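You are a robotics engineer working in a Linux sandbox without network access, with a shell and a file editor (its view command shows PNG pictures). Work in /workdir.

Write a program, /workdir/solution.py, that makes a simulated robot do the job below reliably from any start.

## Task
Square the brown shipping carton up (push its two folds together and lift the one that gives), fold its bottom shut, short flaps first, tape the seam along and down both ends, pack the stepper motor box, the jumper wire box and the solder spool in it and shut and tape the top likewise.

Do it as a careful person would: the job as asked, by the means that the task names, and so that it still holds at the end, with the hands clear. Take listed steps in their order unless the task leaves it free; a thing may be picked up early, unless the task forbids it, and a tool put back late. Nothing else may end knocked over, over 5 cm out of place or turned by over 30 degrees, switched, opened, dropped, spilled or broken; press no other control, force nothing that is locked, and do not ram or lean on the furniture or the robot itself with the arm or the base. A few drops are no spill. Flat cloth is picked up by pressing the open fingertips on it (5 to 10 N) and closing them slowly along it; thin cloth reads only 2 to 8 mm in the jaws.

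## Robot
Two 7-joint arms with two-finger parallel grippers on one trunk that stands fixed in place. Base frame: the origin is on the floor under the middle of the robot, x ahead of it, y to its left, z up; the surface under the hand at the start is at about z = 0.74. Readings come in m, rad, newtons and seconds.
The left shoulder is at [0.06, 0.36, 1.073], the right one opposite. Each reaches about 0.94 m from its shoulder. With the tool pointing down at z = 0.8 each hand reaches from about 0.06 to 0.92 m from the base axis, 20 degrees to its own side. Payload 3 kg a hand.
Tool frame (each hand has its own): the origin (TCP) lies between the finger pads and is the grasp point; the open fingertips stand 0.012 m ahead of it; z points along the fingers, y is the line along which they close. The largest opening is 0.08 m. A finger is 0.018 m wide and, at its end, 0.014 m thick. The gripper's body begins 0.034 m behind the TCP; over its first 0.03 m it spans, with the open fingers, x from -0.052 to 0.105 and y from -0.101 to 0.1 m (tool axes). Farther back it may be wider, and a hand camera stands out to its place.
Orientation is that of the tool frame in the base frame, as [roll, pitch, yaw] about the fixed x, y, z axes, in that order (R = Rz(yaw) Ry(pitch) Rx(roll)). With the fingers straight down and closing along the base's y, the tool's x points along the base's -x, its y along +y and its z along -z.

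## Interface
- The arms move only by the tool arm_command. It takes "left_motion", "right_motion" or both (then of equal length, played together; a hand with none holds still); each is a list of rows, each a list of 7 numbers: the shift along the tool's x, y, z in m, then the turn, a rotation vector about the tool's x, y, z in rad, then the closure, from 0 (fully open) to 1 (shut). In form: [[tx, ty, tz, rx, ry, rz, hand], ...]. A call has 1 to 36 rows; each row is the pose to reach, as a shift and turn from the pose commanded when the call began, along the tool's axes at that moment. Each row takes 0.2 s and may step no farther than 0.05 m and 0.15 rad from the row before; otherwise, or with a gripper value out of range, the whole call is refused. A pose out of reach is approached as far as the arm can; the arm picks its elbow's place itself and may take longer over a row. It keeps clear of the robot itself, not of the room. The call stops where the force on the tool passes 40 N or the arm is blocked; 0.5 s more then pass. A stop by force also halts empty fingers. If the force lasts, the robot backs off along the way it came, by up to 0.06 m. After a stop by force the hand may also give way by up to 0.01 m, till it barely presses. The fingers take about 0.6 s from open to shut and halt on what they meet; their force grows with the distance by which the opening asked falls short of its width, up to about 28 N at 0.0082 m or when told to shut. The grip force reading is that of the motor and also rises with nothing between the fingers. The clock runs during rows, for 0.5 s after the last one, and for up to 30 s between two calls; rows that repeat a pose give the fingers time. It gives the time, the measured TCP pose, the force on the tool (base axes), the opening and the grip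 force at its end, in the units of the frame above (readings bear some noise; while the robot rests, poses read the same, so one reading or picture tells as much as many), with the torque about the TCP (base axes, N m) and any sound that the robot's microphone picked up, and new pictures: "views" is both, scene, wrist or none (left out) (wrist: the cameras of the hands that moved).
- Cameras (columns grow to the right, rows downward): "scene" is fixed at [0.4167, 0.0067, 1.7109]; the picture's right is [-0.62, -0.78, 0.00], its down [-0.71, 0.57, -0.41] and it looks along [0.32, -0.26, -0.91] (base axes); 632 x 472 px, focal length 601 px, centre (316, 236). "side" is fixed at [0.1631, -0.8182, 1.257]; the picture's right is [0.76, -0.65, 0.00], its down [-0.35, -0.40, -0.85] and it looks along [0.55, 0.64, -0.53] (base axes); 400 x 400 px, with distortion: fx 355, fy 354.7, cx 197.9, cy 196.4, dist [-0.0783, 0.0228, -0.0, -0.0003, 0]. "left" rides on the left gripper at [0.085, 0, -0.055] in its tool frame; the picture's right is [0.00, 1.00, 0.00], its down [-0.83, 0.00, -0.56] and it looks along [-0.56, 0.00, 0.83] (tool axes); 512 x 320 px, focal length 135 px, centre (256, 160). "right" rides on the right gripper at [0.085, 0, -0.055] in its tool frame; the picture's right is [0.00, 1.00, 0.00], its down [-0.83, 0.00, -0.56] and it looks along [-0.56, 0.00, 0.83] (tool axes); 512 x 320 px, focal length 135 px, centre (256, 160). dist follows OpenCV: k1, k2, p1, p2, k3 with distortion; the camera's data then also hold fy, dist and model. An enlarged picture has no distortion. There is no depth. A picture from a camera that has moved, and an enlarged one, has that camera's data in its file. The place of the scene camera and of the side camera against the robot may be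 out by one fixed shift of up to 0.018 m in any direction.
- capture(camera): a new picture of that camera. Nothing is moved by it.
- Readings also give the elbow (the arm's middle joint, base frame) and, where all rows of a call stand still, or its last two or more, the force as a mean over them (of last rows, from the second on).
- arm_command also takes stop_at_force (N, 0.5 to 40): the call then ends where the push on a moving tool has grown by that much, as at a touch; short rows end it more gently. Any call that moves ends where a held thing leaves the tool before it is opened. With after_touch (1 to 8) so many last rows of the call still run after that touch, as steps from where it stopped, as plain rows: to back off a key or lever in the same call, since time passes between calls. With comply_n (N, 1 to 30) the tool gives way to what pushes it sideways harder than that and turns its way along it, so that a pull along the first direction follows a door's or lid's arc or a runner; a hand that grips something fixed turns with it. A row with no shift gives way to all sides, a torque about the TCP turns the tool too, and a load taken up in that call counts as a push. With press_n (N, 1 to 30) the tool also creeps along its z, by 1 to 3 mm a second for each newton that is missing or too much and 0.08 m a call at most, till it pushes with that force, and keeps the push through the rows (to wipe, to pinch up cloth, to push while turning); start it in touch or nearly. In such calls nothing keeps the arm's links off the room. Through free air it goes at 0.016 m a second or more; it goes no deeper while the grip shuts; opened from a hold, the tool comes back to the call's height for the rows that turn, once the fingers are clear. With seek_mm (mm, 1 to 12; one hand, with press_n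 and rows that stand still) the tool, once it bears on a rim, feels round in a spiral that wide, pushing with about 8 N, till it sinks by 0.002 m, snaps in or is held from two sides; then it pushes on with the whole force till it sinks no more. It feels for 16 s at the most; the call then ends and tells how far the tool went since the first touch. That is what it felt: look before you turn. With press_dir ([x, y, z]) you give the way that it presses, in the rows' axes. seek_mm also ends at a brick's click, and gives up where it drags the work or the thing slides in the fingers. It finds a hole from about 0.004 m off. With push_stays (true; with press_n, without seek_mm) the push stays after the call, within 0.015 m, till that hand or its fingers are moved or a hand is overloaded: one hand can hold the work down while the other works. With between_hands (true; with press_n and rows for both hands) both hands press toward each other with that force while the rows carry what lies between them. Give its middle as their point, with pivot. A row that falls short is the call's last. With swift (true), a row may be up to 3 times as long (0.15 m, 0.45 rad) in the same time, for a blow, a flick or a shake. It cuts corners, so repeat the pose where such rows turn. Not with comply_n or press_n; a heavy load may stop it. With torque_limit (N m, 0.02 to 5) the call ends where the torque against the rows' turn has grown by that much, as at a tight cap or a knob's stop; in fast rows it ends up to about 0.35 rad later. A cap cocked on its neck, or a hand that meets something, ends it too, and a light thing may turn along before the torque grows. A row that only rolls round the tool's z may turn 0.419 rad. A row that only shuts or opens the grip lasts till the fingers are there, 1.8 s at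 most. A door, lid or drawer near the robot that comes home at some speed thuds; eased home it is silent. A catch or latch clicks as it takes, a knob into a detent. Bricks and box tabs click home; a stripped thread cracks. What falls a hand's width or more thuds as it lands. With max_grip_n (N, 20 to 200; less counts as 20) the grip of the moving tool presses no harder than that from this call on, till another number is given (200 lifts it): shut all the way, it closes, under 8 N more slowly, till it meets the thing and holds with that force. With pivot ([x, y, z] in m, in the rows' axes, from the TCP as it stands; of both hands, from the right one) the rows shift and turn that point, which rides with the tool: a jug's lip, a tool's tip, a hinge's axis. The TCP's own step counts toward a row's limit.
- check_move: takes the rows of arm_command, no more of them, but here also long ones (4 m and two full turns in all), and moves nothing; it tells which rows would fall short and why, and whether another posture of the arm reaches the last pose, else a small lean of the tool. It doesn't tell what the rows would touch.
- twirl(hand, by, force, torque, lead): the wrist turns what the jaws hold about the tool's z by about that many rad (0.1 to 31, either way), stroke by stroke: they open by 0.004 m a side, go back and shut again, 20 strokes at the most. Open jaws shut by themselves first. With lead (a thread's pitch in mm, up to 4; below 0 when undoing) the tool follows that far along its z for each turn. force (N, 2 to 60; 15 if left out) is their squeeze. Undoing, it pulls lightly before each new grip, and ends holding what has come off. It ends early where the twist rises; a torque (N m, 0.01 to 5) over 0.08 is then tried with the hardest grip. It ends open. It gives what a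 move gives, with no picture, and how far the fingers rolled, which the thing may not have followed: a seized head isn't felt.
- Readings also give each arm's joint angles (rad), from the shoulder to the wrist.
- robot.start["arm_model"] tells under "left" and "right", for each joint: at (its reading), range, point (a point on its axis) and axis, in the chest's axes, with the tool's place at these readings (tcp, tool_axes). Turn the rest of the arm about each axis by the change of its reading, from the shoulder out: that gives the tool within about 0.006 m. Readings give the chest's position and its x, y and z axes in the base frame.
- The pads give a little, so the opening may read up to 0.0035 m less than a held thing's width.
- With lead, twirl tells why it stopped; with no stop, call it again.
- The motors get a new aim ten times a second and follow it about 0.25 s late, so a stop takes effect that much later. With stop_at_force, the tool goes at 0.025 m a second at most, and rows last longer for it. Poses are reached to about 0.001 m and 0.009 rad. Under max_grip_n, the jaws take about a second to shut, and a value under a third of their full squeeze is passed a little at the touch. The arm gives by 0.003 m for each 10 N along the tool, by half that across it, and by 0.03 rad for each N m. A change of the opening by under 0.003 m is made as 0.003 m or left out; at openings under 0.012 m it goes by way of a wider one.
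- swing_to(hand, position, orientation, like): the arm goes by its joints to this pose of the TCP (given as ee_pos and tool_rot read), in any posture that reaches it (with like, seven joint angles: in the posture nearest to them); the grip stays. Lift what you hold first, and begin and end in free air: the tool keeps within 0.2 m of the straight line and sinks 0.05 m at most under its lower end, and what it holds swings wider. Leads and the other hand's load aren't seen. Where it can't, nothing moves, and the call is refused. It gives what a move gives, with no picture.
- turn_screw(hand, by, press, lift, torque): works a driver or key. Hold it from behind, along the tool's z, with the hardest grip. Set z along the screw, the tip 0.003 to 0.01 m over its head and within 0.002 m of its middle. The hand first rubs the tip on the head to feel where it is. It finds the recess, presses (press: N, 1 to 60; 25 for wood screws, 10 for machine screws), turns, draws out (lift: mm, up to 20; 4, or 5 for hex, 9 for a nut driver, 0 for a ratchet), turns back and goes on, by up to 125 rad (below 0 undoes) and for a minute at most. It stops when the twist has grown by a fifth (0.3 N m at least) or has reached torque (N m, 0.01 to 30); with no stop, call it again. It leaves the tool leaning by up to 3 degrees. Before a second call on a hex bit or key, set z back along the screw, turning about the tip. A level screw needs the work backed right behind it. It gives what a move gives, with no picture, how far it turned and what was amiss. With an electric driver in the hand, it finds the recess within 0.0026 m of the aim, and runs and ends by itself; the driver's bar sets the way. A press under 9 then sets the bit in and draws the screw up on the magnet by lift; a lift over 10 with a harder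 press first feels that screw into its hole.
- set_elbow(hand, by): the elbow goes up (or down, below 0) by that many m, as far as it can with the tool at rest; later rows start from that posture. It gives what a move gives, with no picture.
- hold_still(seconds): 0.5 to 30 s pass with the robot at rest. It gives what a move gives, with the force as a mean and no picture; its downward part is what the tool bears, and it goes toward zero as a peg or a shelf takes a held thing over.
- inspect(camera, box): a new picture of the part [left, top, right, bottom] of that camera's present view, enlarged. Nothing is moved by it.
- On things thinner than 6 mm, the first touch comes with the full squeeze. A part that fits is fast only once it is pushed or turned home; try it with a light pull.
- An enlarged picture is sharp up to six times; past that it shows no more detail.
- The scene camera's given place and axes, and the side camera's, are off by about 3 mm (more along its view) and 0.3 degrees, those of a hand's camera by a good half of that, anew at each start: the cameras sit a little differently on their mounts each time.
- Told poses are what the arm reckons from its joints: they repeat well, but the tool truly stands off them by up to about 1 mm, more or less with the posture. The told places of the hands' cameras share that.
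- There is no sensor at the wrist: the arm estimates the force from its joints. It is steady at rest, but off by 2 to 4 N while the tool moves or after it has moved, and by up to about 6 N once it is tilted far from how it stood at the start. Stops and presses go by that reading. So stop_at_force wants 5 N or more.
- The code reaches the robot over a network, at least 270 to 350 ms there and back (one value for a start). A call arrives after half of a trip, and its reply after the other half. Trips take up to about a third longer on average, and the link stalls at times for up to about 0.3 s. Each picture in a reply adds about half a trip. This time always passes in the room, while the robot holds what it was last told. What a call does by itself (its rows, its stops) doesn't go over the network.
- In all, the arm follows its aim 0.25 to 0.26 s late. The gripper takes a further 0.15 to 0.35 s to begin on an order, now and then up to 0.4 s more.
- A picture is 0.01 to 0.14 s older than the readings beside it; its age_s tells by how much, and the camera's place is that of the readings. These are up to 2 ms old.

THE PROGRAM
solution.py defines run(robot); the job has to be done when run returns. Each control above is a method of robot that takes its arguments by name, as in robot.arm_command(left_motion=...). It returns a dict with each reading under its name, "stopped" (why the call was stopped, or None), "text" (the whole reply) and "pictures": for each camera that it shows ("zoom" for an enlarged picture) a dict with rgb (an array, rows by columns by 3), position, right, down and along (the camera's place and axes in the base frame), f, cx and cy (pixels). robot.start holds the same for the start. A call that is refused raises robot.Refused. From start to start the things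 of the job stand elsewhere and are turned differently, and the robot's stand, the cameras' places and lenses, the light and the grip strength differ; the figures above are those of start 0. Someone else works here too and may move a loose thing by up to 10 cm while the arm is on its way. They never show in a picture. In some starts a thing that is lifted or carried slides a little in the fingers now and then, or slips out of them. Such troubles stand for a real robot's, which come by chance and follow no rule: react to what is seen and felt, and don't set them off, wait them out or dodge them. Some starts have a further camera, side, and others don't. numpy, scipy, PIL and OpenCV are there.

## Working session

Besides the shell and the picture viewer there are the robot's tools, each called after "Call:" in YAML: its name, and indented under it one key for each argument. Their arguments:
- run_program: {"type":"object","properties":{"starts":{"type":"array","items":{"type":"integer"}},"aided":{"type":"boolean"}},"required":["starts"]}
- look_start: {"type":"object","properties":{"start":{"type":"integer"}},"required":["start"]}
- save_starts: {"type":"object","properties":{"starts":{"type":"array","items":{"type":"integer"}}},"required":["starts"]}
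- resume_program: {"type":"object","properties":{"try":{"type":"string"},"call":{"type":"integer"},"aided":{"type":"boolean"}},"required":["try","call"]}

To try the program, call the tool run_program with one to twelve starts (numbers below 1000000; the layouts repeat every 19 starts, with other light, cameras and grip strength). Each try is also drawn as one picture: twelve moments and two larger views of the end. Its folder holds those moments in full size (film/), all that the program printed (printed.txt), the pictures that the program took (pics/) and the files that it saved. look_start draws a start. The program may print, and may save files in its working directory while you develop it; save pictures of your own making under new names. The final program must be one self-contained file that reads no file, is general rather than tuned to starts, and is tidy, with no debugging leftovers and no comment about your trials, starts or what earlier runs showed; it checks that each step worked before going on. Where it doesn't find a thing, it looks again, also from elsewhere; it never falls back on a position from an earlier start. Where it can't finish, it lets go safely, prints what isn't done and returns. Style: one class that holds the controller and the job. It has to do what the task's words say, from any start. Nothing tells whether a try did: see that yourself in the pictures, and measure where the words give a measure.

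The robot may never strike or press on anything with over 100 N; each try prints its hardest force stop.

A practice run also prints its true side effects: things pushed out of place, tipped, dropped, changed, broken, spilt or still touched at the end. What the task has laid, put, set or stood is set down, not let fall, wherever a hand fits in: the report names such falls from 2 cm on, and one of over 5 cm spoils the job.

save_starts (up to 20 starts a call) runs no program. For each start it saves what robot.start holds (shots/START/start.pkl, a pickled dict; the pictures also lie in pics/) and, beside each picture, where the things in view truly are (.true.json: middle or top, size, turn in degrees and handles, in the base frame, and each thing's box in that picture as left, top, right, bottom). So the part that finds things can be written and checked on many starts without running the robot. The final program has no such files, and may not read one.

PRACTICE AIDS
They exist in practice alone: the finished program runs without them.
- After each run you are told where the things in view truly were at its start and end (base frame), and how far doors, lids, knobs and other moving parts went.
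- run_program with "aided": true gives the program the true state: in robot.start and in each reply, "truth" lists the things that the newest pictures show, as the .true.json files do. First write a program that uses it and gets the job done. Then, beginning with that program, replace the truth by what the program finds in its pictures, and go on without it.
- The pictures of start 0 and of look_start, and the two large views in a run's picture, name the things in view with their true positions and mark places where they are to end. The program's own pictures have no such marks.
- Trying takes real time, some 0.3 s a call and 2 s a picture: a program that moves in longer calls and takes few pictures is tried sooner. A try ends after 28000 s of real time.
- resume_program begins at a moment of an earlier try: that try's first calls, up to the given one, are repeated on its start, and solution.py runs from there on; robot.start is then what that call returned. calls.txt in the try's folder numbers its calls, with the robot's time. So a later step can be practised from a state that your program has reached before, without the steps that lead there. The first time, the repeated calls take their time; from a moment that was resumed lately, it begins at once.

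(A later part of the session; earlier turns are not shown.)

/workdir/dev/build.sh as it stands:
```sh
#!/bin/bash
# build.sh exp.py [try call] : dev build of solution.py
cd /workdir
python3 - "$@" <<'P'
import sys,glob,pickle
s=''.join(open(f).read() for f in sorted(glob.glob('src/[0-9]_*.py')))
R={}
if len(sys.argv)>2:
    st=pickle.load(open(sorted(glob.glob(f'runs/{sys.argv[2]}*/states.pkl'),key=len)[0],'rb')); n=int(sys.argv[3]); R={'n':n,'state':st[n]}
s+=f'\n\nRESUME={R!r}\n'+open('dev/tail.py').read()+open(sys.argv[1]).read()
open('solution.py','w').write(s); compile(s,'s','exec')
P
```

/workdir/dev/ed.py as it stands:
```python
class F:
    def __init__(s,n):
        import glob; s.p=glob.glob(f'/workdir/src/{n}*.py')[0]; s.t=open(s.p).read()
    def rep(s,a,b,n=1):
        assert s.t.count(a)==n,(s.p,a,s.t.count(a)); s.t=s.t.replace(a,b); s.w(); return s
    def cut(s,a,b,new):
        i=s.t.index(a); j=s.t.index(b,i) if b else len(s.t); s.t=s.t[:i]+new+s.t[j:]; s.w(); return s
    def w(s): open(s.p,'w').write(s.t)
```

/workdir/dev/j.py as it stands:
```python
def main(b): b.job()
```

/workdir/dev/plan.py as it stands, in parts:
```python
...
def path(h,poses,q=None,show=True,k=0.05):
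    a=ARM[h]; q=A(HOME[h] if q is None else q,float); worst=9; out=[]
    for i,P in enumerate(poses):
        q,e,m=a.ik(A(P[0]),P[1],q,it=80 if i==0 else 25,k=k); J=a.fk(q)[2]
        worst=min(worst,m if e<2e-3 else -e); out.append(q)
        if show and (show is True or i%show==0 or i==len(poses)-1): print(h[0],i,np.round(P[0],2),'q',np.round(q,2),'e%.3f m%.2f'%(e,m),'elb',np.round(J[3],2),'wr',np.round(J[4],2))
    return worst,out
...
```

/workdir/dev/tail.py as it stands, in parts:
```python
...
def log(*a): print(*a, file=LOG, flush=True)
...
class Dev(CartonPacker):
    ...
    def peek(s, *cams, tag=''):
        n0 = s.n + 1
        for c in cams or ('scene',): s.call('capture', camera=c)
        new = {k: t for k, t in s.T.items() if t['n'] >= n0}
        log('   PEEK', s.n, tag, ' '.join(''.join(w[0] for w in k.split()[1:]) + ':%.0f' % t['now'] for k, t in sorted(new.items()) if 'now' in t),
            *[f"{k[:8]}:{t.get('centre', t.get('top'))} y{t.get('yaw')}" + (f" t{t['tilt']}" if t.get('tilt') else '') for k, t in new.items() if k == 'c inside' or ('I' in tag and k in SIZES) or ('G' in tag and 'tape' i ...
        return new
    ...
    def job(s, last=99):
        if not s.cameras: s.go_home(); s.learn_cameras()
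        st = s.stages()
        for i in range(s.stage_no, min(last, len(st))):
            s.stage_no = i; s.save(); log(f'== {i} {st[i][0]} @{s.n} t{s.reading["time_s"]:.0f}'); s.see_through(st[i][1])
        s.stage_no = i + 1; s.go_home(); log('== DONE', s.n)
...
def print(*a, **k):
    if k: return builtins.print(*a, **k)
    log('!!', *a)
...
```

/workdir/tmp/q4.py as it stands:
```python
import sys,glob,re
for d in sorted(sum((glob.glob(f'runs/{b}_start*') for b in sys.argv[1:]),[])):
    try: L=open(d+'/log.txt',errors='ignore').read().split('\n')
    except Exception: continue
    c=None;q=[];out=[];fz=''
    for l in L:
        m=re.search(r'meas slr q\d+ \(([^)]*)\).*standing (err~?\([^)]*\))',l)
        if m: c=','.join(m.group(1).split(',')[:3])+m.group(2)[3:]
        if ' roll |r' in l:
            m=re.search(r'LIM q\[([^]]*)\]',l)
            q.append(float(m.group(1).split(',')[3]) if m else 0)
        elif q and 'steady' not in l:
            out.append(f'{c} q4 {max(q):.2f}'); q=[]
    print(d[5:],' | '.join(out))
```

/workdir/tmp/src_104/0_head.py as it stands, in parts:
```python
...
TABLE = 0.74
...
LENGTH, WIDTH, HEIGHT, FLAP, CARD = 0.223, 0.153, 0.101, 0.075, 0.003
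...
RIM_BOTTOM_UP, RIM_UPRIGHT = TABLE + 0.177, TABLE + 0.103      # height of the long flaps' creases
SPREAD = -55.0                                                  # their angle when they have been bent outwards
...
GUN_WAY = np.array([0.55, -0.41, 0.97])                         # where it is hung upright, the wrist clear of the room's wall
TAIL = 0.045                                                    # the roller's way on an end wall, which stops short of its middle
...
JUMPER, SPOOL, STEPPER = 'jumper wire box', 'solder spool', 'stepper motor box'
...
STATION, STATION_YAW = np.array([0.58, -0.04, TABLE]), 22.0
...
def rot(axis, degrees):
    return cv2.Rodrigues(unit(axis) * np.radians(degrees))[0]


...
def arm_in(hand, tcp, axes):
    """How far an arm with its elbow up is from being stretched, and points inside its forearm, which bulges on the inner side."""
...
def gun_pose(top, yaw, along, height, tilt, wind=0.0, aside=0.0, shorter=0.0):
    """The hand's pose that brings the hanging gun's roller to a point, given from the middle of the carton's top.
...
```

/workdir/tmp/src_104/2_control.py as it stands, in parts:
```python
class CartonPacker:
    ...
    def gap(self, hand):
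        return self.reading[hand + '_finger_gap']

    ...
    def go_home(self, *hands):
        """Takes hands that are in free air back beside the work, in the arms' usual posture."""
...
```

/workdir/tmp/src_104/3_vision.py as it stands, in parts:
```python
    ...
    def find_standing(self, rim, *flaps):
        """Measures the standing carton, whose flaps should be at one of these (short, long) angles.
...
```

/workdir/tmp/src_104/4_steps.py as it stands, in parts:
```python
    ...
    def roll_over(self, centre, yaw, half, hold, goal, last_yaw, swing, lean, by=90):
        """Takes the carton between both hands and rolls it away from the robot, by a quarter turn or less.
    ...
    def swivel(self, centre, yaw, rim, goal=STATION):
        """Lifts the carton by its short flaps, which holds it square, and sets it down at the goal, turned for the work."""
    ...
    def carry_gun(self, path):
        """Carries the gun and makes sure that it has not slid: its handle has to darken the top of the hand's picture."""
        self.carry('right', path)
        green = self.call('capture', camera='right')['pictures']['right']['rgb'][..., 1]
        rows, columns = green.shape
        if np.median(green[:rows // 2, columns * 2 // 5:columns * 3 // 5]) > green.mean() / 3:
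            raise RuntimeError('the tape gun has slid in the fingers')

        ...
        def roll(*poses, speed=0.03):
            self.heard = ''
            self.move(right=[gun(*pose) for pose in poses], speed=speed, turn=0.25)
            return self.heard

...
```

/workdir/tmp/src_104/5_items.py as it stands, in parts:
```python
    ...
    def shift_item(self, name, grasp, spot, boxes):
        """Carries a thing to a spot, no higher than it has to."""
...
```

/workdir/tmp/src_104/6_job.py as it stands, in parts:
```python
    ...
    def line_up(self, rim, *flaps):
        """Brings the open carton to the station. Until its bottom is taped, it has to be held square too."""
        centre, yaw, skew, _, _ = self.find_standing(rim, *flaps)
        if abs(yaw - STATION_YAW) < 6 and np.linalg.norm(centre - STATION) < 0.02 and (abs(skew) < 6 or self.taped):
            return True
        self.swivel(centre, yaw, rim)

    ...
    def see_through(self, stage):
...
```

```bash
cd /workdir; cat > tmp/e.py <<'P'
import sys; sys.path.insert(0,'dev')
from ed import F
f=F('4')
f.cut("        for wind in (3, 6, 9):", None, """        for wind in (3, 6, 9):
            seam += roll((-wall, -0.009, 73, wind), (-wall, -0.017, 73, wind + 1))
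            if 'rip' in roll((-wall, sag() - TAIL, 73, wind + 3)):
                self.taped = rim if seam.count('rip') > 3 and 'snap' not in seam else None
                break
            roll((-wall - 0.006, sag() - TAIL, 73), (-wall - 0.006, -0.009, 73), speed=0.06)
        low = sag() - TAIL
        roll((-wall, low, 60, 2), (-wall, low + 0.002, 48, 2))
        for out, tilt in ((0.006, 38), (0.004, 30), (0.002, 22)):
            if 'snap' in roll((-end - out, low + 0.007, tilt)):
                break
""")
f.rep("""            return self.heard

        self.carry_gun([(GUN_WAY,)""","""            return self.heard

        def sag():
            \"\"\"How far the roller has sunk, told by how far the gun has twisted the jaws apart.\"\"\"
            return 5 * max(0, self.gap('right') - gap - 0.0006)

        self.carry_gun([(GUN_WAY,)""")
f.rep("(end + Z * 0.12,)], speed=0.12)","(end + Z * 0.12, None, None, 0.15)], speed=0.08)")
f.rep("def swivel(self, centre, yaw, rim, goal=STATION):","def swivel(self, centre, yaw, rim, goal):")
f=F('0')
f.rep("OPEN_CARTON = [","TAPING_PLACE = STATION + X * 0.015                              # the right elbow bends no further\nOPEN_CARTON = [")
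f.rep("def paced(",'''def ready_for_tape(centre, yaw, rim):
    """Whether the carton stands so that the gun reaches both its ends."""
    far, near = (arm_in('right', *gun_pose(centre + Z * (rim - TABLE), yaw, *pose))[0] for pose in ((0.148, 0.03, 16), (-0.129, 0, 72)))
    return abs(yaw - STATION_YAW) < 6 and np.linalg.norm(centre - TAPING_PLACE) < 0.035 and far > 0.03 and near < 0.538


def paced(''')
f=F('6')
f.rep('''    def line_up(self, rim, *flaps):
        """Brings the open carton to the station.''','''    def line_up(self, goal, rim, *flaps):
        """Brings the open carton into place.''')
f.rep("np.linalg.norm(centre - STATION) < 0.02 and","np.linalg.norm(centre - goal) < 0.02 and")
f.rep("self.swivel(centre, yaw, rim)","self.swivel(centre, yaw, rim, goal)")
f.rep("self.line_up(RIM_UPRIGHT,","self.line_up(STATION, RIM_UPRIGHT,")
f.rep("partial(self.line_up, RIM_BOTTOM_UP, (0, 0))","partial(self.line_up, TAPING_PLACE, RIM_BOTTOM_UP, (0, 0))")
f.cut("        if abs(yaw - STATION_YAW) > 6 or np","            return False\n        self.hold","""        if not ready_for_tape(centre, yaw, rim):
            middle = Z * (rim - TABLE - HEIGHT / 2)
            self.roll_over(centre + middle, yaw, 0.078, X * -0.03, TAPING_PLACE + middle, STATION_YAW, middle[2] + 0.012, 15, by=0)
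            self.carton = TAPING_PLACE, STATION_YAW
""")
P
python3 tmp/e.py; cat > tmp/sp2.py <<'P'
import glob
exec(''.join(open(f).read() for f in sorted(glob.glob('src/[0-1]_*.py'))))
for rim in (RIM_BOTTOM_UP,RIM_UPRIGHT):
  for yaw in (17,19,22,25,27):
    print(rim,yaw,[int(ready_for_tape(STATION+X*dx,yaw,rim)) for dx in np.arange(-.02,.06,.005)])
P
python3 tmp/sp2.py; grep -a "gunsit\|^!!\|meas sr\|flip_gun\|topple\|slide_gun\|steer" runs/104_start113/log.txt | cut -c1-130 | head -70
```

```text
0.917 17 [0, 0, 0, 0, 0, 0, 0, 0, 0, 1, 1, 1, 1, 1, 0, 0]
0.917 19 [0, 0, 0, 0, 0, 0, 0, 1, 1, 1, 1, 1, 1, 1, 0, 0]
0.917 22 [0, 0, 0, 0, 1, 1, 1, 1, 1, 1, 1, 1, 1, 1, 0, 0]
0.917 25 [0, 1, 1, 1, 1, 1, 1, 1, 1, 1, 1, 1, 1, 0, 0, 0]
0.917 27 [0, 1, 1, 1, 1, 1, 1, 1, 1, 1, 1, 0, 0, 0, 0, 0]
0.843 17 [0, 0, 0, 0, 1, 1, 1, 1, 1, 1, 1, 1, 1, 1, 0, 0]
0.843 19 [0, 0, 1, 1, 1, 1, 1, 1, 1, 1, 1, 1, 1, 1, 0, 0]
0.843 22 [0, 1, 1, 1, 1, 1, 1, 1, 1, 1, 1, 1, 1, 1, 0, 0]
0.843 25 [0, 1, 1, 1, 1, 1, 1, 1, 1, 1, 1, 1, 1, 1, 0, 0]
0.843 27 [0, 1, 1, 1, 1, 1, 1, 1, 1, 1, 1, 1, 1, 0, 0, 0]
   m222 meas sr q86 (0.635,-0.667,23,0,0,0) d1 tape gun
!! Starting over, since a move was cut short (stopped in row 5 (right hand): the held thing left the tool; the commanded pose is n
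   m242 meas sr q89 (0.615,-0.686,46,0,0,0) d24 tape gun
   gunsit 1.0 41
   gunsit 1.0 44
!! Starting over, since a move was cut short (stopped in row 12 (right hand): the held thing left the tool; the commanded pose is 
   m280 meas sr q0 (1.174,-1.049,216,0,0,0) d665 tape gun
   m285 meas sr q78 (0.794,-0.205,265,180,0,0) d1 tape gun
#286 t490 slide_gun |r e[-1,0,0] F[2,-1,0]
#288 t493 slide_gun |r e[1,0,6] F[-3,-3,11]
#289 t499 slide_gun |r e[2,0,6] F[2,2,11]
#290 t500 slide_gun |r e[-1,0,-1] F[1,-2,-1]
   m294 meas sr q84 (0.607,-0.462,-95,180,0,0) d10 tape gun err(1,0,1.9) tilt176 dz6
#295 t510 flip_gun |r e[0,1,0] F[-1,1,0]
#297 t513 flip_gun |r e[0,0,0] F[1,-1,0]
#298 t514 flip_gun |r e[-1,0,0] F[0,-1,0] gap22.1
#299 t522 flip_gun |r e[0,0,0] F[-1,-1,-5] gap22.1
#300 t523 flip_gun |r e[0,0,0] F[0,0,-4] gap22.1
#301 t531 flip_gun |r e[0,0,1] F[1,-1,1] gap22.1
#303 t535 flip_gun |r e[-1,0,0] F[2,-1,-1]
   m307 meas sr q82 (0.599,-0.443,5,0,0,0) d27 tape gun err(2,-0,-1.1)
!! Starting over, since a move was cut short (stopped in row 10 (right hand): the held thing left the tool; the commanded pose is 
   m318 meas sr q87 (0.627,-0.696,58,0,0,0) d255 tape gun
   m330 meas sr q87 (0.635,-0.668,22,0,0,0) d3 tape gun
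   m481 meas sr q87 (0.634,-0.667,22,0,0,0) d1 tape gun
   gunsit 76.0 38
!! Starting over, since a move was cut short (stopped in row 10 (right hand): the held thing left the tool; the commanded pose is 
   m502 meas sr q0 (1.092,-1.307,-76,270,-25,0) d786 tape gun err(603,-878,169.5) tilt176 dz6
   m507 meas sr q66 (0.500,-0.391,115,180,0,0) d3 tape gun err(-5,4,0.7) tilt176 dz6
#508 t895 slide_gun |r e[-1,0,1] F[0,-2,0]
#510 t899 slide_gun |r e[0,1,6] F[-2,3,18]
#511 t901 slide_gun |r e[1,0,6] F[-5,0,12]
#512 t903 slide_gun |r e[0,0,0] F[2,-2,-1]
   m516 meas sr q62 (0.598,-0.473,115,180,0,0) d4 tape gun err(-6,5,1.2) tilt176 dz6
#517 t916 flip_gun |r e[0,0,0] F[-2,1,0]
#519 t919 flip_gun |r e[0,0,0] F[1,-1,0]
#520 t921 flip_gun |r e[0,0,0] F[2,0,1] gap22.2
!! Starting over, since a move was cut short (stopped in row 29 (right hand): the held thing left the tool; the commanded pose is 
#521 t928 flip_gun |r e[0,0,0] F[0,-1,-3] gap0.0 heard: thud stopped in row 29 (right hand): the held thing left the tool; the com
   m526 meas sr q77 (0.669,-0.526,124,270,23,0) d88 tape gun err(-3,3,-0.5) tilt90 dz17
#527 t939 topple_gun |r e[0,0,1] F[1,0,0]
#529 t942 topple_gun |r e[0,0,1] F[1,-2,1]
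#530 t944 topple_gun |r e[0,1,1] F[2,0,0] gap53.9
#531 t949 topple_gun |r e[1,0,1] F[0,-1,-4] gap53.9
#533 t954 topple_gun |r e[0,0,0] F[0,1,-1]
   m537 meas sr q81 (0.606,-0.465,168,0,0,0) d8 tape gun err(-5,1,-0.8)
#538 t964 steer_gun |r e[1,0,0] F[-1,-1,-1]
#540 t967 steer_gun |r e[0,0,0] F[0,0,0]
#541 t969 steer_gun |r e[0,0,0] F[1,-1,1] gap22.1
#542 t977 steer_gun |r e[1,0,0] F[2,-2,-1] gap22.1
#543 t978 steer_gun |r e[0,0,-1] F[0,-2,0] gap22.1
#545 t982 steer_gun |r e[1,0,0] F[0,1,-1]
   m549 meas sr q84 (0.614,-0.465,4,0,0,0) d4 tape gun err(3,2,-0.6)
   gunsit 0.0 38
   gunsit 1.0 45
   m591 meas sr q87 (0.637,-0.666,22,0,0,0) d6 tape gun
```

```bash
cd /workdir; dev/build.sh dev/j.py; cat dev/w4.py; grep -a "^== " runs/104_start102/log.txt; grep -a "meas s\?l q" runs/104_start102/log.txt | tail -4 | cut -c1-120
```

```text
def main(b): b.job(b.stage_no + 2)
== 0 square the carton up @6 t5
== 1 turn it bottom up @124 t184
== 2 line it up @143 t216
== 3 fold the bottom's short flaps @161 t250
== 4 fold the bottom's long flaps @179 t284
== 5 tape the bottom @196 t310
== 6 turn it upright @244 t411
== 7 open the top's long flaps @273 t461
== 8 pack the jumper wire box @289 t488
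== 9 pack the solder spool @310 t524
== 10 pack the stepper motor box @332 t567
== 11 fold the top's short flaps @352 t608
== 12 fold the top's long flaps @373 t646
== 13 tape the top @390 t674
== DONE 435
   m298 meas sl q85 (0.733,0.101,-165) d4 stepper  err(2,1,0.0)
   m318 meas sl q75 (0.812,0.211,-375) d2 solder s err(2,1,0.0)
   m320 meas sl q86 (0.733,0.101,-165) d3 stepper  err(2,1,0.3)
   m340 meas sl q86 (0.733,0.101,-165) d4 stepper  err(2,1,0.0)
```

Call:
run_program:
  starts: [99,110,114,115]
  aided: true

```text
start 99: the program ran to its end; ended at 995 s after 554 calls; force stops 0; side effects: none; picture: runs/105_start99/film.png
truly, at the start (base frame, m): stepper motor box middle [0.614, -0.011, 0.764], turned 23.0 degrees; brown shipping carton inside top [0.509, -0.232, 0.818], turned -142.0 degrees; jumper wire box middle [0.736, -0.026, 0.755], turned 52.0 degrees; solder spool middle [0.616, 0.077, 0.755], turned -127.0 degrees; brown shipping carton back top flap middle [0.474, -0.43, 0.751], turned to 0.0 degrees (shut 90.0, open 0.0); brown shipping carton back wall middle [0.419, -0.36, 0.751], turned to 178.0 degrees (shut 90.0, open 0.0); brown shipping carton front top flap middle [0.592, -0.337, 0.742], turned to 0.0 degrees (shut 90.0, open 0.0); brown shipping carton left top flap middle [0.617, -0.312, 0.748], turned to 0.0 degrees (shut 90.0, open 0.0); brown shipping carton left wall middle [0.564, -0.245, 0.748], turned to 2.0 degrees (shut 90.0, open 0.0); brown shipping carton back bottom flap middle [0.364, -0.29, 0.751], turned to 0.0 degrees (shut 90.0, open 0.0); brown shipping carton right bottom flap middle [0.339, -0.315, 0.744], turned to -0.0 degrees (shut 90.0, open 0.0); brown shipping carton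 front bottom flap middle [0.482, -0.197, 0.742], turned to 0.0 degrees (shut 90.0, open 0.0); brown shipping carton left bottom flap middle [0.512, -0.179, 0.748], turned to 0.0 degrees (shut 90.0, open 0.0); red tape gun middle [0.663, -0.665, 0.769], turned 20.0 degrees
truly, at the end (base frame, m): brown shipping carton middle [0.548, 0.04, 0.792], turned 21.0 degrees; stepper motor box middle [0.59, -0.055, 0.797], turned 22.0 degrees; brown shipping carton inside top [0.576, -0.032, 0.748], turned 21.0 degrees; jumper wire box middle [0.576, -0.02, 0.758], turned -159.0 degrees; solder spool middle [0.567, 0.003, 0.788], turned 109.0 degrees; brown shipping carton front top flap middle [0.562, 0.004, 0.843], turned to 90.5 degrees (shut 90.0, open 0.0); brown shipping carton left top flap middle [0.509, -0.056, 0.834], turned to 97.7 degrees (shut 90.0, open 0.0); brown shipping carton back top flap middle [0.595, -0.066, 0.843], turned to 90.5 degrees (shut 90.0, open 0.0); brown shipping carton left wall middle [0.474, -0.071, 0.792], turned to 87.4 degrees (shut 90.0, open 0.0); purple resistor block middle [0.612, 0.418, 0.765], turned -90.0 degrees; brown shipping carton back wall middle [0.609, -0.101, 0.792], turned to 92.6 degrees (shut 90.0, open 0.0); brown shipping carton right top flap middle [0.649, -0.006, 0.832], turned to 100.5 degrees (shut 90.0, open 0.0); transistor block middle [0.612, 0.47, 0.766], turned -90.0 degrees; blue resistor block middle [0.682, 0.418, 0.765], turned -90.0 degrees; brown shipping carton front bottom flap middle [0.562, 0.004, 0.742], turned to 90.0 degrees (shut 90.0, open 0.0); brown shipping carton left bottom flap middle [0.509, -0.055, 0.745], turned to 89.7 degrees (shut 90.0, open 0.0)
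truly, parts that move: brown shipping carton back top flap turns from 90 (shut) to 0 (open) degrees: 0 at the start, -109.6 to 90.6 on the way, 90.5 at the end; brown shipping carton back wall turns from 90 (shut) to 0 (open) degrees: 178 at the start, 49 to 178 on the way, 92.6 at the end; brown shipping carton front top flap turns from 90 (shut) to 0 (open) degrees: 0 at the start, -110 to 90.5 on the way, 90.5 at the end; brown shipping carton left top flap turns from 90 (shut) to 0 (open) degrees: 0 at the start, 0 to 160.7 on the way, 97.7 at the end; brown shipping carton left wall turns from 90 (shut) to 0 (open) degrees: 2 at the start, 2 to 131 on the way, 87.4 at the end; brown shipping carton back bottom flap turns from 90 (shut) to 0 (open) degrees: 0 at the start, -1.4 to 90.4 on the way, 90 at the end; brown shipping carton right bottom flap turns from 90 (shut) to 0 (open) degrees: -0 at the start, -0 to 160.6 on the way, 92.5 at the end; brown shipping carton front bottom flap turns from 90 (shut) to 0 (open) degrees: 0 at the start, -1.5 to 90.4 on the way, 90 at the end

start 110: the program ran to its end; ended at 872 s after 500 calls; force stops 0; side effects: none; picture: runs/105_start110/film.png
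truly, at the start (base frame, m): brown shipping carton middle [0.542, -0.203, 0.742], turned -74.0 degrees; stepper motor box middle [0.635, 0.159, 0.764], turned -79.0 degrees; brown shipping carton inside top [0.499, -0.215, 0.818], turned -74.0 degrees; jumper wire box middle [0.645, 0.018, 0.755], turned -30.0 degrees; solder spool middle [0.536, 0.078, 0.755], turned 81.0 degrees; brown shipping carton back wall middle [0.583, -0.348, 0.751], turned to 178.0 degrees (shut 90.0, open 0.0); brown shipping carton back bottom flap middle [0.497, -0.372, 0.751], turned to 0.0 degrees (shut 90.0, open 0.0); brown shipping carton back top flap middle [0.668, -0.324, 0.751], turned to 0.0 degrees (shut 90.0, open 0.0); brown shipping carton front bottom flap middle [0.457, -0.227, 0.742], turned to 0.0 degrees (shut 90.0, open 0.0); brown shipping carton left wall middle [0.533, -0.169, 0.748], turned to 2.0 degrees (shut 90.0, open 0.0); brown shipping carton front top flap middle [0.628, -0.179, 0.742], turned to 0.0 degrees (shut 90.0, open 0.0); brown shipping carton left bottom flap middle [0.451, -0.192, 0.748], turned to 0.0 degrees (shut 90.0, open 0.0); brown shipping carton left top flap middle [0.614, -0.147, 0.748], turned to 0.0 degrees (shut 90.0, open 0.0); red tape gun middle [0.66, -0.563, 0.769], turned -12.0 degrees; purple resistor block middle [0.612, 0.468, 0.765], turned -90.0 degrees; leaflet middle [0.873, -0.122, 0.873], turned -87.0 degrees
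truly, at the end (base frame, m): brown shipping carton middle [0.55, 0.032, 0.792], turned 21.0 degrees; stepper motor box middle [0.593, -0.061, 0.797], turned -69.0 degrees; brown shipping carton inside top [0.578, -0.04, 0.748], turned 21.0 degrees; jumper wire box middle [0.582, -0.029, 0.758], turned -159.0 degrees; solder spool middle [0.571, -0.004, 0.788], turned 62.0 degrees; brown shipping carton left top flap middle [0.511, -0.063, 0.838], turned to 91.9 degrees (shut 90.0, open 0.0); brown shipping carton front top flap middle [0.564, -0.004, 0.843], turned to 90.4 degrees (shut 90.0, open 0.0); brown shipping carton back top flap middle [0.598, -0.073, 0.843], turned to 90.4 degrees (shut 90.0, open 0.0); brown shipping carton left wall middle [0.476, -0.079, 0.792], turned to 87.5 degrees (shut 90.0, open 0.0); brown shipping carton back wall middle [0.611, -0.109, 0.792], turned to 92.5 degrees (shut 90.0, open 0.0); brown shipping carton right top flap middle [0.65, -0.013, 0.834], turned to 97.9 degrees (shut 90.0, open 0.0); purple resistor block middle [0.612, 0.468, 0.765], turned -90.0 degrees; brown shipping carton left bottom flap middle [0.511, -0.063, 0.746], turned to 90.8 degrees (shut 90.0, open 0.0); brown shipping carton front bottom flap middle [0.564, -0.004, 0.742], turned to 90.0 degrees (shut 90.0, open 0.0); transistor block middle [0.612, 0.52, 0.766], turned -90.0 degrees; blue resistor block middle [0.682, 0.468, 0.765], turned -90.0 degrees
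truly, parts that move: brown shipping carton back wall turns from 90 (shut) to 0 (open) degrees: 178 at the start, 49.4 to 178 on the way, 92.5 at the end; brown shipping carton back bottom flap turns from 90 (shut) to 0 (open) degrees: 0 at the start, 0 to 90.4 on the way, 90 at the end; brown shipping carton back top flap turns from 90 (shut) to 0 (open) degrees: 0 at the start, -109.6 to 90.5 on the way, 90.4 at the end; brown shipping carton front bottom flap turns from 90 (shut) to 0 (open) degrees: 0 at the start, 0 to 90.4 on the way, 90 at the end; brown shipping carton left wall turns from 90 (shut) to 0 (open) degrees: 2 at the start, 2 to 130.6 on the way, 87.5 at the end; brown shipping carton front top flap turns from 90 (shut) to 0 (open) degrees: 0 at the start, -110.5 to 90.4 on the way, 90.4 at the end; brown shipping carton left bottom flap turns from 90 (shut) to 0 (open) degrees: 0 at the start, 0 to 157.5 on the way, 90.8 at the end; brown shipping carton left top flap turns from 90 (shut) to 0 (open) degrees: 0 at the start, 0 to 154.5 on the way, 91.9 at the end

start 114: the program ran to its end; ended at 846 s after 484 calls; force stops 0; side effects: none; picture: runs/105_start114/film.png
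truly, at the start (base frame, m): stepper motor box middle [0.596, -0.104, 0.764], turned 104.0 degrees; brown shipping carton inside top [0.626, -0.296, 0.818], turned -155.0 degrees; jumper wire box middle [0.719, 0.111, 0.755], turned -30.0 degrees; solder spool middle [0.747, -0.013, 0.755], turned 143.0 degrees; brown shipping carton back bottom flap middle [0.471, -0.318, 0.751], turned to 0.0 degrees (shut 90.0, open 0.0); brown shipping carton right bottom flap middle [0.441, -0.337, 0.744], turned to -0.0 degrees (shut 90.0, open 0.0); brown shipping carton back wall middle [0.508, -0.399, 0.751], turned to 178.0 degrees (shut 90.0, open 0.0); brown shipping carton front bottom flap middle [0.607, -0.256, 0.742], turned to 0.0 degrees (shut 90.0, open 0.0); brown shipping carton back top flap middle [0.545, -0.48, 0.751], turned to 0.0 degrees (shut 90.0, open 0.0); brown shipping carton left bottom flap middle [0.641, -0.245, 0.748], turned to 0.0 degrees (shut 90.0, open 0.0); brown shipping carton left wall middle [0.676, -0.322, 0.748], turned to 2.0 degrees (shut 90.0, open 0.0); purple resistor block middle [0.662, 0.368, 0.765], turned -90.0 degrees; blue resistor block middle [0.732, 0.368, 0.765], turned -90.0 degrees; brown shipping carton front top flap middle [0.681, -0.417, 0.742], turned to 0.0 degrees (shut 90.0, open 0.0); brown shipping carton left top flap middle [0.712, -0.399, 0.748], turned to 0.0 degrees (shut 90.0, open 0.0); transistor block middle [0.662, 0.42, 0.766], turned -90.0 degrees
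truly, at the end (base frame, m): brown shipping carton middle [0.549, 0.029, 0.792], turned 23.0 degrees; stepper motor box middle [0.593, -0.066, 0.797], turned 23.0 degrees; brown shipping carton inside top [0.579, -0.041, 0.748], turned 23.0 degrees; jumper wire box middle [0.578, -0.033, 0.759], turned 24.0 degrees; solder spool middle [0.569, -0.012, 0.788], turned -129.0 degrees; brown shipping carton left top flap middle [0.513, -0.067, 0.837], turned to 93.2 degrees (shut 90.0, open 0.0); brown shipping carton front top flap middle [0.564, -0.006, 0.843], turned to 90.4 degrees (shut 90.0, open 0.0); brown shipping carton back top flap middle [0.6, -0.075, 0.843], turned to 90.4 degrees (shut 90.0, open 0.0); brown shipping carton left wall middle [0.479, -0.083, 0.792], turned to 87.4 degrees (shut 90.0, open 0.0); purple resistor block middle [0.662, 0.368, 0.765], turned -90.0 degrees; brown shipping carton back wall middle [0.614, -0.11, 0.792], turned to 92.6 degrees (shut 90.0, open 0.0); brown shipping carton right top flap middle [0.651, -0.013, 0.836], turned to 95.4 degrees (shut 90.0, open 0.0); transistor block middle [0.662, 0.42, 0.766], turned -90.0 degrees; brown shipping carton left bottom flap middle [0.513, -0.067, 0.746], turned to 90.9 degrees (shut 90.0, open 0.0); blue resistor block middle [0.732, 0.368, 0.765], turned -90.0 degrees; brown shipping carton front bottom flap middle [0.564, -0.006, 0.742], turned to 90.0 degrees (shut 90.0, open 0.0)
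truly, parts that move: brown shipping carton back bottom flap turns from 90 (shut) to 0 (open) degrees: 0 at the start, 0 to 90.6 on the way, 90 at the end; brown shipping carton right bottom flap turns from 90 (shut) to 0 (open) degrees: -0 at the start, -0 to 158.3 on the way, 91.3 at the end; brown shipping carton back wall turns from 90 (shut) to 0 (open) degrees: 178 at the start, 48.4 to 178 on the way, 92.6 at the end; brown shipping carton front bottom flap turns from 90 (shut) to 0 (open) degrees: 0 at the start, 0 to 90.5 on the way, 90 at the end; brown shipping carton back top flap turns from 90 (shut) to 0 (open) degrees: 0 at the start, -110.2 to 90.5 on the way, 90.4 at the end; brown shipping carton left bottom flap turns from 90 (shut) to 0 (open) degrees: 0 at the start, -0.2 to 157.6 on the way, 90.9 at the end; brown shipping carton left wall turns from 90 (shut) to 0 (open) degrees: 2 at the start, 2 to 131.6 on the way, 87.4 at the end; brown shipping carton front top flap turns from 90 (shut) to 0 (open) degrees: 0 at the start, -110.7 to 90.4 on the way, 90.4 at the end

start 115: the program ran to its end; ended at 800 s after 473 calls; force stops 0; side effects: none; picture: runs/105_start115/film.png
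truly, at the start (base frame, m): stepper motor box middle [0.751, -0.094, 0.764], turned 139.0 degrees; brown shipping carton inside top [0.529, -0.103, 0.818], turned 160.0 degrees; jumper wire box middle [0.696, 0.023, 0.755], turned 73.0 degrees; solder spool middle [0.505, 0.133, 0.755], turned -120.0 degrees; brown shipping carton back bottom flap middle [0.402, -0.011, 0.751], turned to 0.0 degrees (shut 90.0, open 0.0); brown shipping carton right bottom flap middle [0.368, -0.003, 0.744], turned to -0.0 degrees (shut 90.0, open 0.0); brown shipping carton front bottom flap middle [0.543, -0.062, 0.742], turned to 0.0 degrees (shut 90.0, open 0.0); brown shipping carton left top flap middle [0.518, -0.237, 0.748], turned to 0.0 degrees (shut 90.0, open 0.0); brown shipping carton left bottom flap middle [0.575, -0.077, 0.748], turned to 0.0 degrees (shut 90.0, open 0.0); brown shipping carton front top flap middle [0.484, -0.229, 0.742], turned to 0.0 degrees (shut 90.0, open 0.0); brown shipping carton left wall middle [0.547, -0.157, 0.748], turned to 2.0 degrees (shut 90.0, open 0.0); brown shipping carton back wall middle [0.372, -0.095, 0.751], turned to 178.0 degrees (shut 90.0, open 0.0); purple resistor block middle [0.612, 0.468, 0.765], turned -90.0 degrees; brown shipping carton back top flap middle [0.343, -0.179, 0.751], turned to 0.0 degrees (shut 90.0, open 0.0); blue resistor block middle [0.682, 0.468, 0.765], turned -90.0 degrees; transistor block middle [0.612, 0.52, 0.766], turned -90.0 degrees
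truly, at the end (base frame, m): brown shipping carton middle [0.55, 0.035, 0.792], turned 22.0 degrees; stepper motor box middle [0.594, -0.059, 0.797], turned -158.0 degrees; brown shipping carton inside top [0.579, -0.036, 0.748], turned 22.0 degrees; jumper wire box middle [0.58, -0.028, 0.758], turned -158.0 degrees; solder spool middle [0.57, -0.003, 0.788], turned -112.0 degrees; brown shipping carton front top flap middle [0.565, 0.0, 0.843], turned to 90.4 degrees (shut 90.0, open 0.0); brown shipping carton left top flap middle [0.513, -0.061, 0.836], turned to 94.2 degrees (shut 90.0, open 0.0); brown shipping carton back top flap middle [0.6, -0.07, 0.843], turned to 90.4 degrees (shut 90.0, open 0.0); brown shipping carton left wall middle [0.479, -0.077, 0.792], turned to 87.4 degrees (shut 90.0, open 0.0); brown shipping carton back wall middle [0.614, -0.105, 0.792], turned to 92.6 degrees (shut 90.0, open 0.0); brown shipping carton right top flap middle [0.651, -0.009, 0.835], turned to 95.7 degrees (shut 90.0, open 0.0); purple resistor block middle [0.612, 0.468, 0.765], turned -90.0 degrees; brown shipping carton left bottom flap middle [0.513, -0.061, 0.745], turned to 89.7 degrees (shut 90.0, open 0.0); brown shipping carton front bottom flap middle [0.565, 0.0, 0.742], turned to 90.0 degrees (shut 90.0, open 0.0); transistor block middle [0.612, 0.52, 0.766], turned -90.0 degrees; brown shipping carton right wall middle [0.686, 0.007, 0.792], turned to 87.4 degrees (shut 90.0, open 0.0)
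truly, parts that move: brown shipping carton back bottom flap turns from 90 (shut) to 0 (open) degrees: 0 at the start, 0 to 90.3 on the way, 90 at the end; brown shipping carton right bottom flap turns from 90 (shut) to 0 (open) degrees: -0 at the start, -0.3 to 165.8 on the way, 94 at the end; brown shipping carton front bottom flap turns from 90 (shut) to 0 (open) degrees: 0 at the start, 0 to 90.3 on the way, 90 at the end; brown shipping carton left top flap turns from 90 (shut) to 0 (open) degrees: 0 at the start, 0 to 158.4 on the way, 94.2 at the end; brown shipping carton left bottom flap turns from 90 (shut) to 0 (open) degrees: 0 at the start, -0.1 to 151.2 on the way, 89.7 at the end; brown shipping carton front top flap turns from 90 (shut) to 0 (open) degrees: 0 at the start, -110.1 to 90.4 on the way, 90.4 at the end; brown shipping carton left wall turns from 90 (shut) to 0 (open) degrees: 2 at the start, 2 to 131.3 on the way, 87.4 at the end; brown shipping carton back wall turns from 90 (shut) to 0 (open) degrees: 178 at the start, 48.7 to 178 on the way, 92.6 at the end
```

```bash
cd /workdir; cat > dev/t.sh <<'P'
#!/bin/bash
cd /workdir; for d in runs/$1_start*; do [ -d $d ] || continue; echo "$d $(grep -ac 'snap, rip' $d/log.txt) $(grep -a '== DONE' $d/log.txt)"; grep -a -A1 '^!!' $d/log.txt | grep -av '^--' | sed 's/Starting over, since //; s/a move was cut short (stopped in//; s/; the commanded.*//; s/ stopped in row.*//' | cut -c1-110 | paste - - | cut -c1-170; done
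P
chmod +x dev/t.sh; dev/t.sh 105; python3 tmp/q4.py 105; grep -a "^== " runs/105_start115/log.txt | tr '\n' ' '; grep -a "meas s\?l q" runs/105_start115/log.txt | tail -4 | cut -c1-120
```

```text
runs/105_start110 0 == DONE 500
!!  row 11 (left hand): the held thing left the tool	#34 t41 shift_item |l e[0,0,0] F[-1,-1,0]
runs/105_start114 0 == DONE 484
runs/105_start115 0 == DONE 473
runs/105_start99 0 == DONE 554
!!  row 5 (right hand): the held thing left the tool	#457 t780 take_gun |r e[0,0,0] F[1,-1,0] gap0.0
!!  row 29 (right hand): the held thing left the tool	#494 t868 put_gun_back |r e[0,0,0] F[0,0,1] gap0.0
105_start110 0.601,-0.038,20(3,2,-0.1) q4 2.96 | 0.582,-0.036,21(3,3,-0.1) q4 2.93
105_start114 0.596,-0.043,22(0,0,-0.1) q4 2.95 | 0.580,-0.040,22(-0,1,0.5) q4 2.91
105_start115 0.597,-0.038,22(0,1,0.4) q4 2.94 | 0.580,-0.033,22(-0,3,-0.0) q4 2.93
105_start99 0.594,-0.034,22(-0,3,-0.2) q4 2.95 | 0.576,-0.027,21(-2,4,-0.3) q4 2.96
== 0 square the carton up @6 t5 == 1 turn it bottom up @162 t254 == 2 line it up @181 t282 == 3 fold the bottom's short flaps @199 t315 == 4 fold the bottom's long flaps @217 t347 == 5 tape the bottom @234 t373 == 6 turn it upright @282 t466 == 7 open the top's long flaps @311 t513 == 8 pack the jumper wire box @327 t538 == 9 pack the solder spool @348 t574 == 10 pack the stepper motor box @370 t606 == 11 fold the top's short flaps @390 t640 == 12 fold the top's long flaps @411 t677 == 13 tape the top @428 t703 == DONE 473    m336 meas sl q82 (0.738,0.072,-315) d3 stepper  err(-1,3,-0.3)
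   m356 meas sl q77 (0.682,0.213,-300) d3 solder s err(-1,4,0.0)
   m358 meas sl q82 (0.738,0.072,-316) d3 stepper  err(-1,3,-0.6)
   m378 meas sl q83 (0.738,0.072,-316) d3 stepper  err(-1,3,-0.5)
```

```bash
cd /workdir; cat > dev/u1.py <<'P'
def main(b):
    across = rot(Z, STATION_YAW) @ Y; along = rot(Z, STATION_YAW) @ X
    b.go_home(); b.find_standing(RIM_UPRIGHT, (0, SPREAD))
    b.swivel(*b.carton, RIM_UPRIGHT, STATION - across * 0.1); b.go_home()
    b.shift_item(SPOOL, (-75, 0), (STATION + across * 0.125 + along * 0.01, -75), [])
    b.items[SPOOL] = np.array([0.682, 0.213, TABLE]), 0
    b.go_home(); b.see_through(b.open_wide); b.go_home(); b.peek('scene', tag='I')
    b.job(b.stage_no + 1)
P
dev/build.sh dev/u1.py 105_start115 348
```

```text
(no output)
```

Call:
resume_program:
  try: "105_start115"
  call: 348
  aided: true

```text
start 115: the program ran to its end; ended at 845 s after 165 calls; force stops 0; side effects: none; picture: runs/106_start115/film.png
truly, at the start (base frame, m): stepper motor box middle [0.751, -0.094, 0.764], turned 139.0 degrees; brown shipping carton inside top [0.529, -0.103, 0.818], turned 160.0 degrees; jumper wire box middle [0.696, 0.023, 0.755], turned 73.0 degrees; solder spool middle [0.505, 0.133, 0.755], turned -120.0 degrees; brown shipping carton back bottom flap middle [0.402, -0.011, 0.751], turned to 0.0 degrees (shut 90.0, open 0.0); brown shipping carton right bottom flap middle [0.368, -0.003, 0.744], turned to -0.0 degrees (shut 90.0, open 0.0); brown shipping carton front bottom flap middle [0.543, -0.062, 0.742], turned to 0.0 degrees (shut 90.0, open 0.0); brown shipping carton left top flap middle [0.518, -0.237, 0.748], turned to 0.0 degrees (shut 90.0, open 0.0); brown shipping carton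 left bottom flap middle [0.575, -0.077, 0.748], turned to 0.0 degrees (shut 90.0, open 0.0); brown shipping carton front top flap middle [0.484, -0.229, 0.742], turned to 0.0 degrees (shut 90.0, open 0.0); brown shipping carton left wall middle [0.547, -0.157, 0.748], turned to 2.0 degrees (shut 90.0, open 0.0); brown shipping carton back wall middle [0.372, -0.095, 0.751], turned to 178.0 degrees (shut 90.0, open 0.0); purple resistor block middle [0.612, 0.468, 0.765], turned -90.0 degrees; brown shipping carton back top flap middle [0.343, -0.179, 0.751], turned to 0.0 degrees (shut 90.0, open 0.0); blue resistor block middle [0.682, 0.468, 0.765], turned -90.0 degrees; transistor block middle [0.612, 0.52, 0.766], turned -90.0 degrees
truly, at the end (base frame, m): brown shipping carton middle [0.55, 0.032, 0.792], turned 20.0 degrees; stepper motor box middle [0.739, 0.069, 0.764], turned 135.0 degrees; brown shipping carton inside top [0.577, -0.04, 0.748], turned 20.0 degrees; jumper wire box middle [0.579, -0.031, 0.759], turned -158.0 degrees; solder spool middle [0.569, -0.006, 0.789], turned -51.0 degrees; brown shipping carton front top flap middle [0.539, 0.062, 0.865], turned to -55.7 degrees (shut 90.0, open 0.0); brown shipping carton left top flap middle [0.475, -0.078, 0.877], turned to 0.0 degrees (shut 90.0, open 0.0); brown shipping carton back top flap middle [0.62, -0.139, 0.865], turned to -55.5 degrees (shut 90.0, open 0.0); brown shipping carton left wall middle [0.475, -0.078, 0.792], turned to 87.5 degrees (shut 90.0, open 0.0); brown shipping carton back wall middle [0.609, -0.11, 0.792], turned to 92.5 degrees (shut 90.0, open 0.0); brown shipping carton right top flap middle [0.685, 0.0, 0.877], turned to 0.1 degrees (shut 90.0, open 0.0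); purple resistor block middle [0.612, 0.468, 0.765], turned -90.0 degrees; brown shipping carton left bottom flap middle [0.51, -0.063, 0.746], turned to 89.9 degrees (shut 90.0, open 0.0); brown shipping carton front bottom flap middle [0.563, -0.004, 0.742], turned to 90.2 degrees (shut 90.0, open 0.0); transistor block middle [0.612, 0.52, 0.766], turned -90.0 degrees; blue resistor block middle [0.682, 0.468, 0.765], turned -90.0 degrees
truly, parts that move: brown shipping carton back bottom flap turns from 90 (shut) to 0 (open) degrees: 0 at the start, 0 to 90.3 on the way, 90.1 at the end; brown shipping carton right bottom flap turns from 90 (shut) to 0 (open) degrees: -0 at the start, -0.3 to 165.8 on the way, 94 at the end; brown shipping carton front bottom flap turns from 90 (shut) to 0 (open) degrees: 0 at the start, 0 to 90.3 on the way, 90.2 at the end; brown shipping carton left top flap turns from 90 (shut) to 0 (open) degrees: 0 at the start, -0.2 to 0.4 on the way, 0 at the end; brown shipping carton left bottom flap turns from 90 (shut) to 0 (open) degrees: 0 at the start, -0.1 to 151.2 on the way, 89.9 at the end; brown shipping carton front top flap turns from 90 (shut) to 0 (open) degrees: 0 at the start, -110.1 to 2.1 on the way, -55.7 at the end; brown shipping carton left wall turns from 90 (shut) to 0 (open) degrees: 2 at the start, 2 to 131.3 on the way, 87.5 at the end; brown shipping carton back wall turns from 90 (shut) to 0 (open) degrees: 178 at the start, 48.7 to 178 on the way, 92.5 at the end
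```

```bash
cd /workdir; sed -n '/PEEK/,$p' runs/106_start115/log.txt | grep -av "go_home" | cut -c1-150 | head -70
```

```text
   PEEK 397 I btf:-56 bw:92 fbf:90 ftf:-56 lbf:90 ltf:0 lw:88 rtf:-0 stepper :[0.739, 0.069, 0.764] y135.0 c inside:[0.579, -0.046, 0.748] y19.0 jumpe
== 9 pack the solder spool @397 t659
   m400 meas slr q90 (0.582,-0.042,20,-1,-1,-56) d0 standing err(0,2,1.3) T btf:-56 bw:92 ftf:-56
   m402 meas sl q0 (0.585,0.294,0) d127 solder s err(40,219,0.0)
#403 t666 locate |l e[0,0,0] F[-3,-2,-1]
   s404 scene q0 
   s405 left q68 (0.541,0.077,20) solder s err(-3,2,0.0)
   m407 meas sl q63 (0.542,0.078,20) d2 solder s err(-2,3,0.0)
   m409 meas sl q84 (0.738,0.072,-315) d3 stepper  err(-1,3,-0.3)
#410 t673 swivel |l e[-1,0,0] F[-3,2,1] |r e[0,0,0] F[0,-2,1]
   m413 conf slr q81 (0.739,0.072,-315) d1 stepper  err(-0,3,-0.3)
#414 t676 swivel |l e[0,0,0] F[2,-1,2] |r e[0,0,0] F[-1,0,-1]
#415 t680 swivel |l e[0,-1,0] F[2,-2,2] gap3.3 |r e[0,1,0] F[0,1,-1] gap3.3
#416 t683 swivel |l e[0,0,-1] F[2,0,-1] gap3.6 |r e[0,0,0] F[-1,2,-1] gap3.6
#417 t684 swivel |l e[0,-1,0] F[-1,-1,0] gap3.3 |r e[0,1,0] F[1,2,1] gap3.3
#418 t687 swivel |l e[0,0,0] F[-2,0,1] |r e[-1,0,0] F[0,-1,0]
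#422 t697 reach_in |l e[0,0,0] F[-2,1,1] |r e[0,0,0] F[0,1,1]
   m423 conf l q76 (0.543,0.078,20) d1 solder s err(-1,3,0.0)
#424 t703 slide_item |l e[0,0,0] F[-1,0,0]
   m430 meas slr q89 (0.590,-0.114,20,-2,-1,-56) d1 standing err(1,2,0.4) T btf:-56 bw:92 ftf:-56
#431 t715 swivel |l e[1,0,0] F[-1,1,2] |r e[0,0,0] F[0,-1,1]
   m434 conf slr q93 (0.592,-0.114,20,-2,-1,-56) d2 standing err(3,2,0.4) T btf:-56 bw:92 ftf:-56 rbf:94
#435 t718 swivel |l e[0,0,2] F[-2,0,4] |r e[-1,0,1] F[1,0,1]
#436 t721 swivel |l e[0,-1,0] F[0,-1,3] gap3.6 |r e[-1,1,0] F[0,2,0] gap3.6
#437 t724 swivel |l e[0,0,0] F[1,-1,-1] gap3.6 |r e[-1,1,0] F[0,0,-1] gap3.6
#438 t726 swivel |l e[0,0,0] F[0,-3,1] gap3.6 |r e[-1,1,0] F[0,3,1] gap3.6
#439 t728 swivel |l e[1,1,0] F[-1,-1,0] |r e[1,0,1] F[0,-1,-1]
   m445 meas slr q90 (0.580,-0.036,21,-1,-1,-56) d4 standing err(1,3,0.6) T btf:-56 bw:92 ftf:-56
   m447 meas sl q62 (0.512,0.151,20) d2 solder s err(-2,4,0.0)
   m449 meas sl q82 (0.738,0.072,-315) d3 stepper  err(-1,3,-0.5)
#450 t745 reach_in |l e[0,-1,0] F[-2,0,1] |r e[0,0,0] F[1,0,2]
   m451 take l q76 (0.514,0.150,20) d3 solder s err(0,3,0.0)
#452 t747 take_item |l e[0,0,0] F[-1,1,1]
#453 t749 seize |l e[0,0,0] F[-1,1,1] gap53.7
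#454 t750 take_item |l e[0,0,0] F[0,0,0] gap53.7
!! Starting over, since a move was cut short (stopped in row 4 (left hand): the held thing left the tool; the commanded pose is now the measured one).
#455 t752 shift_item |l e[0,0,0] F[-1,0,2] stopped in row 4 (left hand): the held thing left the tool; the commanded pose is now the measured one
#456 t755 back_off |l e[-1,0,0] F[-2,-1,-1] |r e[0,0,0] F[1,0,-1]
   m462 meas slr q90 (0.580,-0.035,21,-1,-2,-56) d1 standing err(1,4,0.6) T btf:-56 bw:92 ftf:-56
   m464 meas sl q63 (0.512,0.140,20) d10 solder s err(-2,3,0.0)
   m466 meas sl q82 (0.738,0.072,-316) d3 stepper  err(-1,3,-0.5)
#467 t770 reach_in |l e[0,-1,0] F[-1,2,0] |r e[0,0,0] F[2,-1,1]
   m468 conf l q76 (0.514,0.141,20) d2 solder s err(-0,4,0.0)
#469 t775 slide_item |l e[1,-1,0] F[-1,1,1]
   m475 meas slr q90 (0.580,-0.036,20,-2,-1,-56) d1 standing err(1,3,0.5) T btf:-56 bw:92 ftf:-56
   m477 meas sl q63 (0.526,0.164,20) d2 solder s err(-2,3,0.0)
   m479 meas sl q81 (0.738,0.072,-315) d3 stepper  err(-1,3,-0.4)
#480 t789 reach_in |l e[0,0,0] F[-2,-1,0] |r e[0,0,0] F[0,0,0]
   m481 take l q77 (0.527,0.164,20) d2 solder s err(-1,3,0.0)
#482 t792 take_item |l e[0,0,0] F[-3,1,2]
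#483 t794 seize |l e[0,0,0] F[-2,0,1] gap54.0
#484 t796 take_item |l e[-1,0,0] F[0,1,-2] gap54.0
#485 t801 shift_item |l e[0,0,0] F[-2,0,0] gap54.0
#486 t803 set_down |l e[0,0,0] F[-1,0,-1] gap53.7 stopped in row 6 (left hand): the force on the tool changed by as much as was asked; the commanded p
#487 t805 release |l e[0,0,0] F[-1,0,-1]
#488 t807 set_down |l e[-1,0,-1] F[-2,2,0]
   m494 meas slr q90 (0.580,-0.036,21,-1,-1,-56) d0 standing err(1,3,0.8) T btf:-56 bw:92 ftf:-56
   m496 meas sl q78 (0.683,0.214,-270) d5 solder s err(-1,4,0.0)
   m498 meas sl q84 (0.738,0.072,-315) d3 stepper  err(-1,3,-0.3)
#499 t820 reach_in |l e[0,0,0] F[-2,1,-1] |r e[0,1,0] F[-1,1,0]
   m500 take l q79 (0.682,0.212,-270) d3 solder s err(-2,2,0.0)
#501 t822 take_item |l e[0,0,0] F[0,1,1]
#502 t824 seize |l e[0,0,0] F[0,1,1] gap52.5
#503 t826 take_item |l e[0,0,-1] F[-1,2,-1] gap52.5
#504 t829 lower_into |l e[0,0,0] F[0,0,-1] gap52.5
#505 t831 lower_into |l e[0,0,0] F[-2,1,-1] gap52.5
#506 t835 set_down |l e[0,0,0] F[-2,0,1] gap52.5 stopped in row 13 (left hand): the force on the tool changed by as much as was asked; the commanded p
#507 t836 release |l e[0,0,0] F[-2,1,0]
#508 t839 set_down |l e[-1,1,0] F[-1,1,1]
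#509 t840 find_inside |l e[-1,1,0] F[-2,1,2]
```

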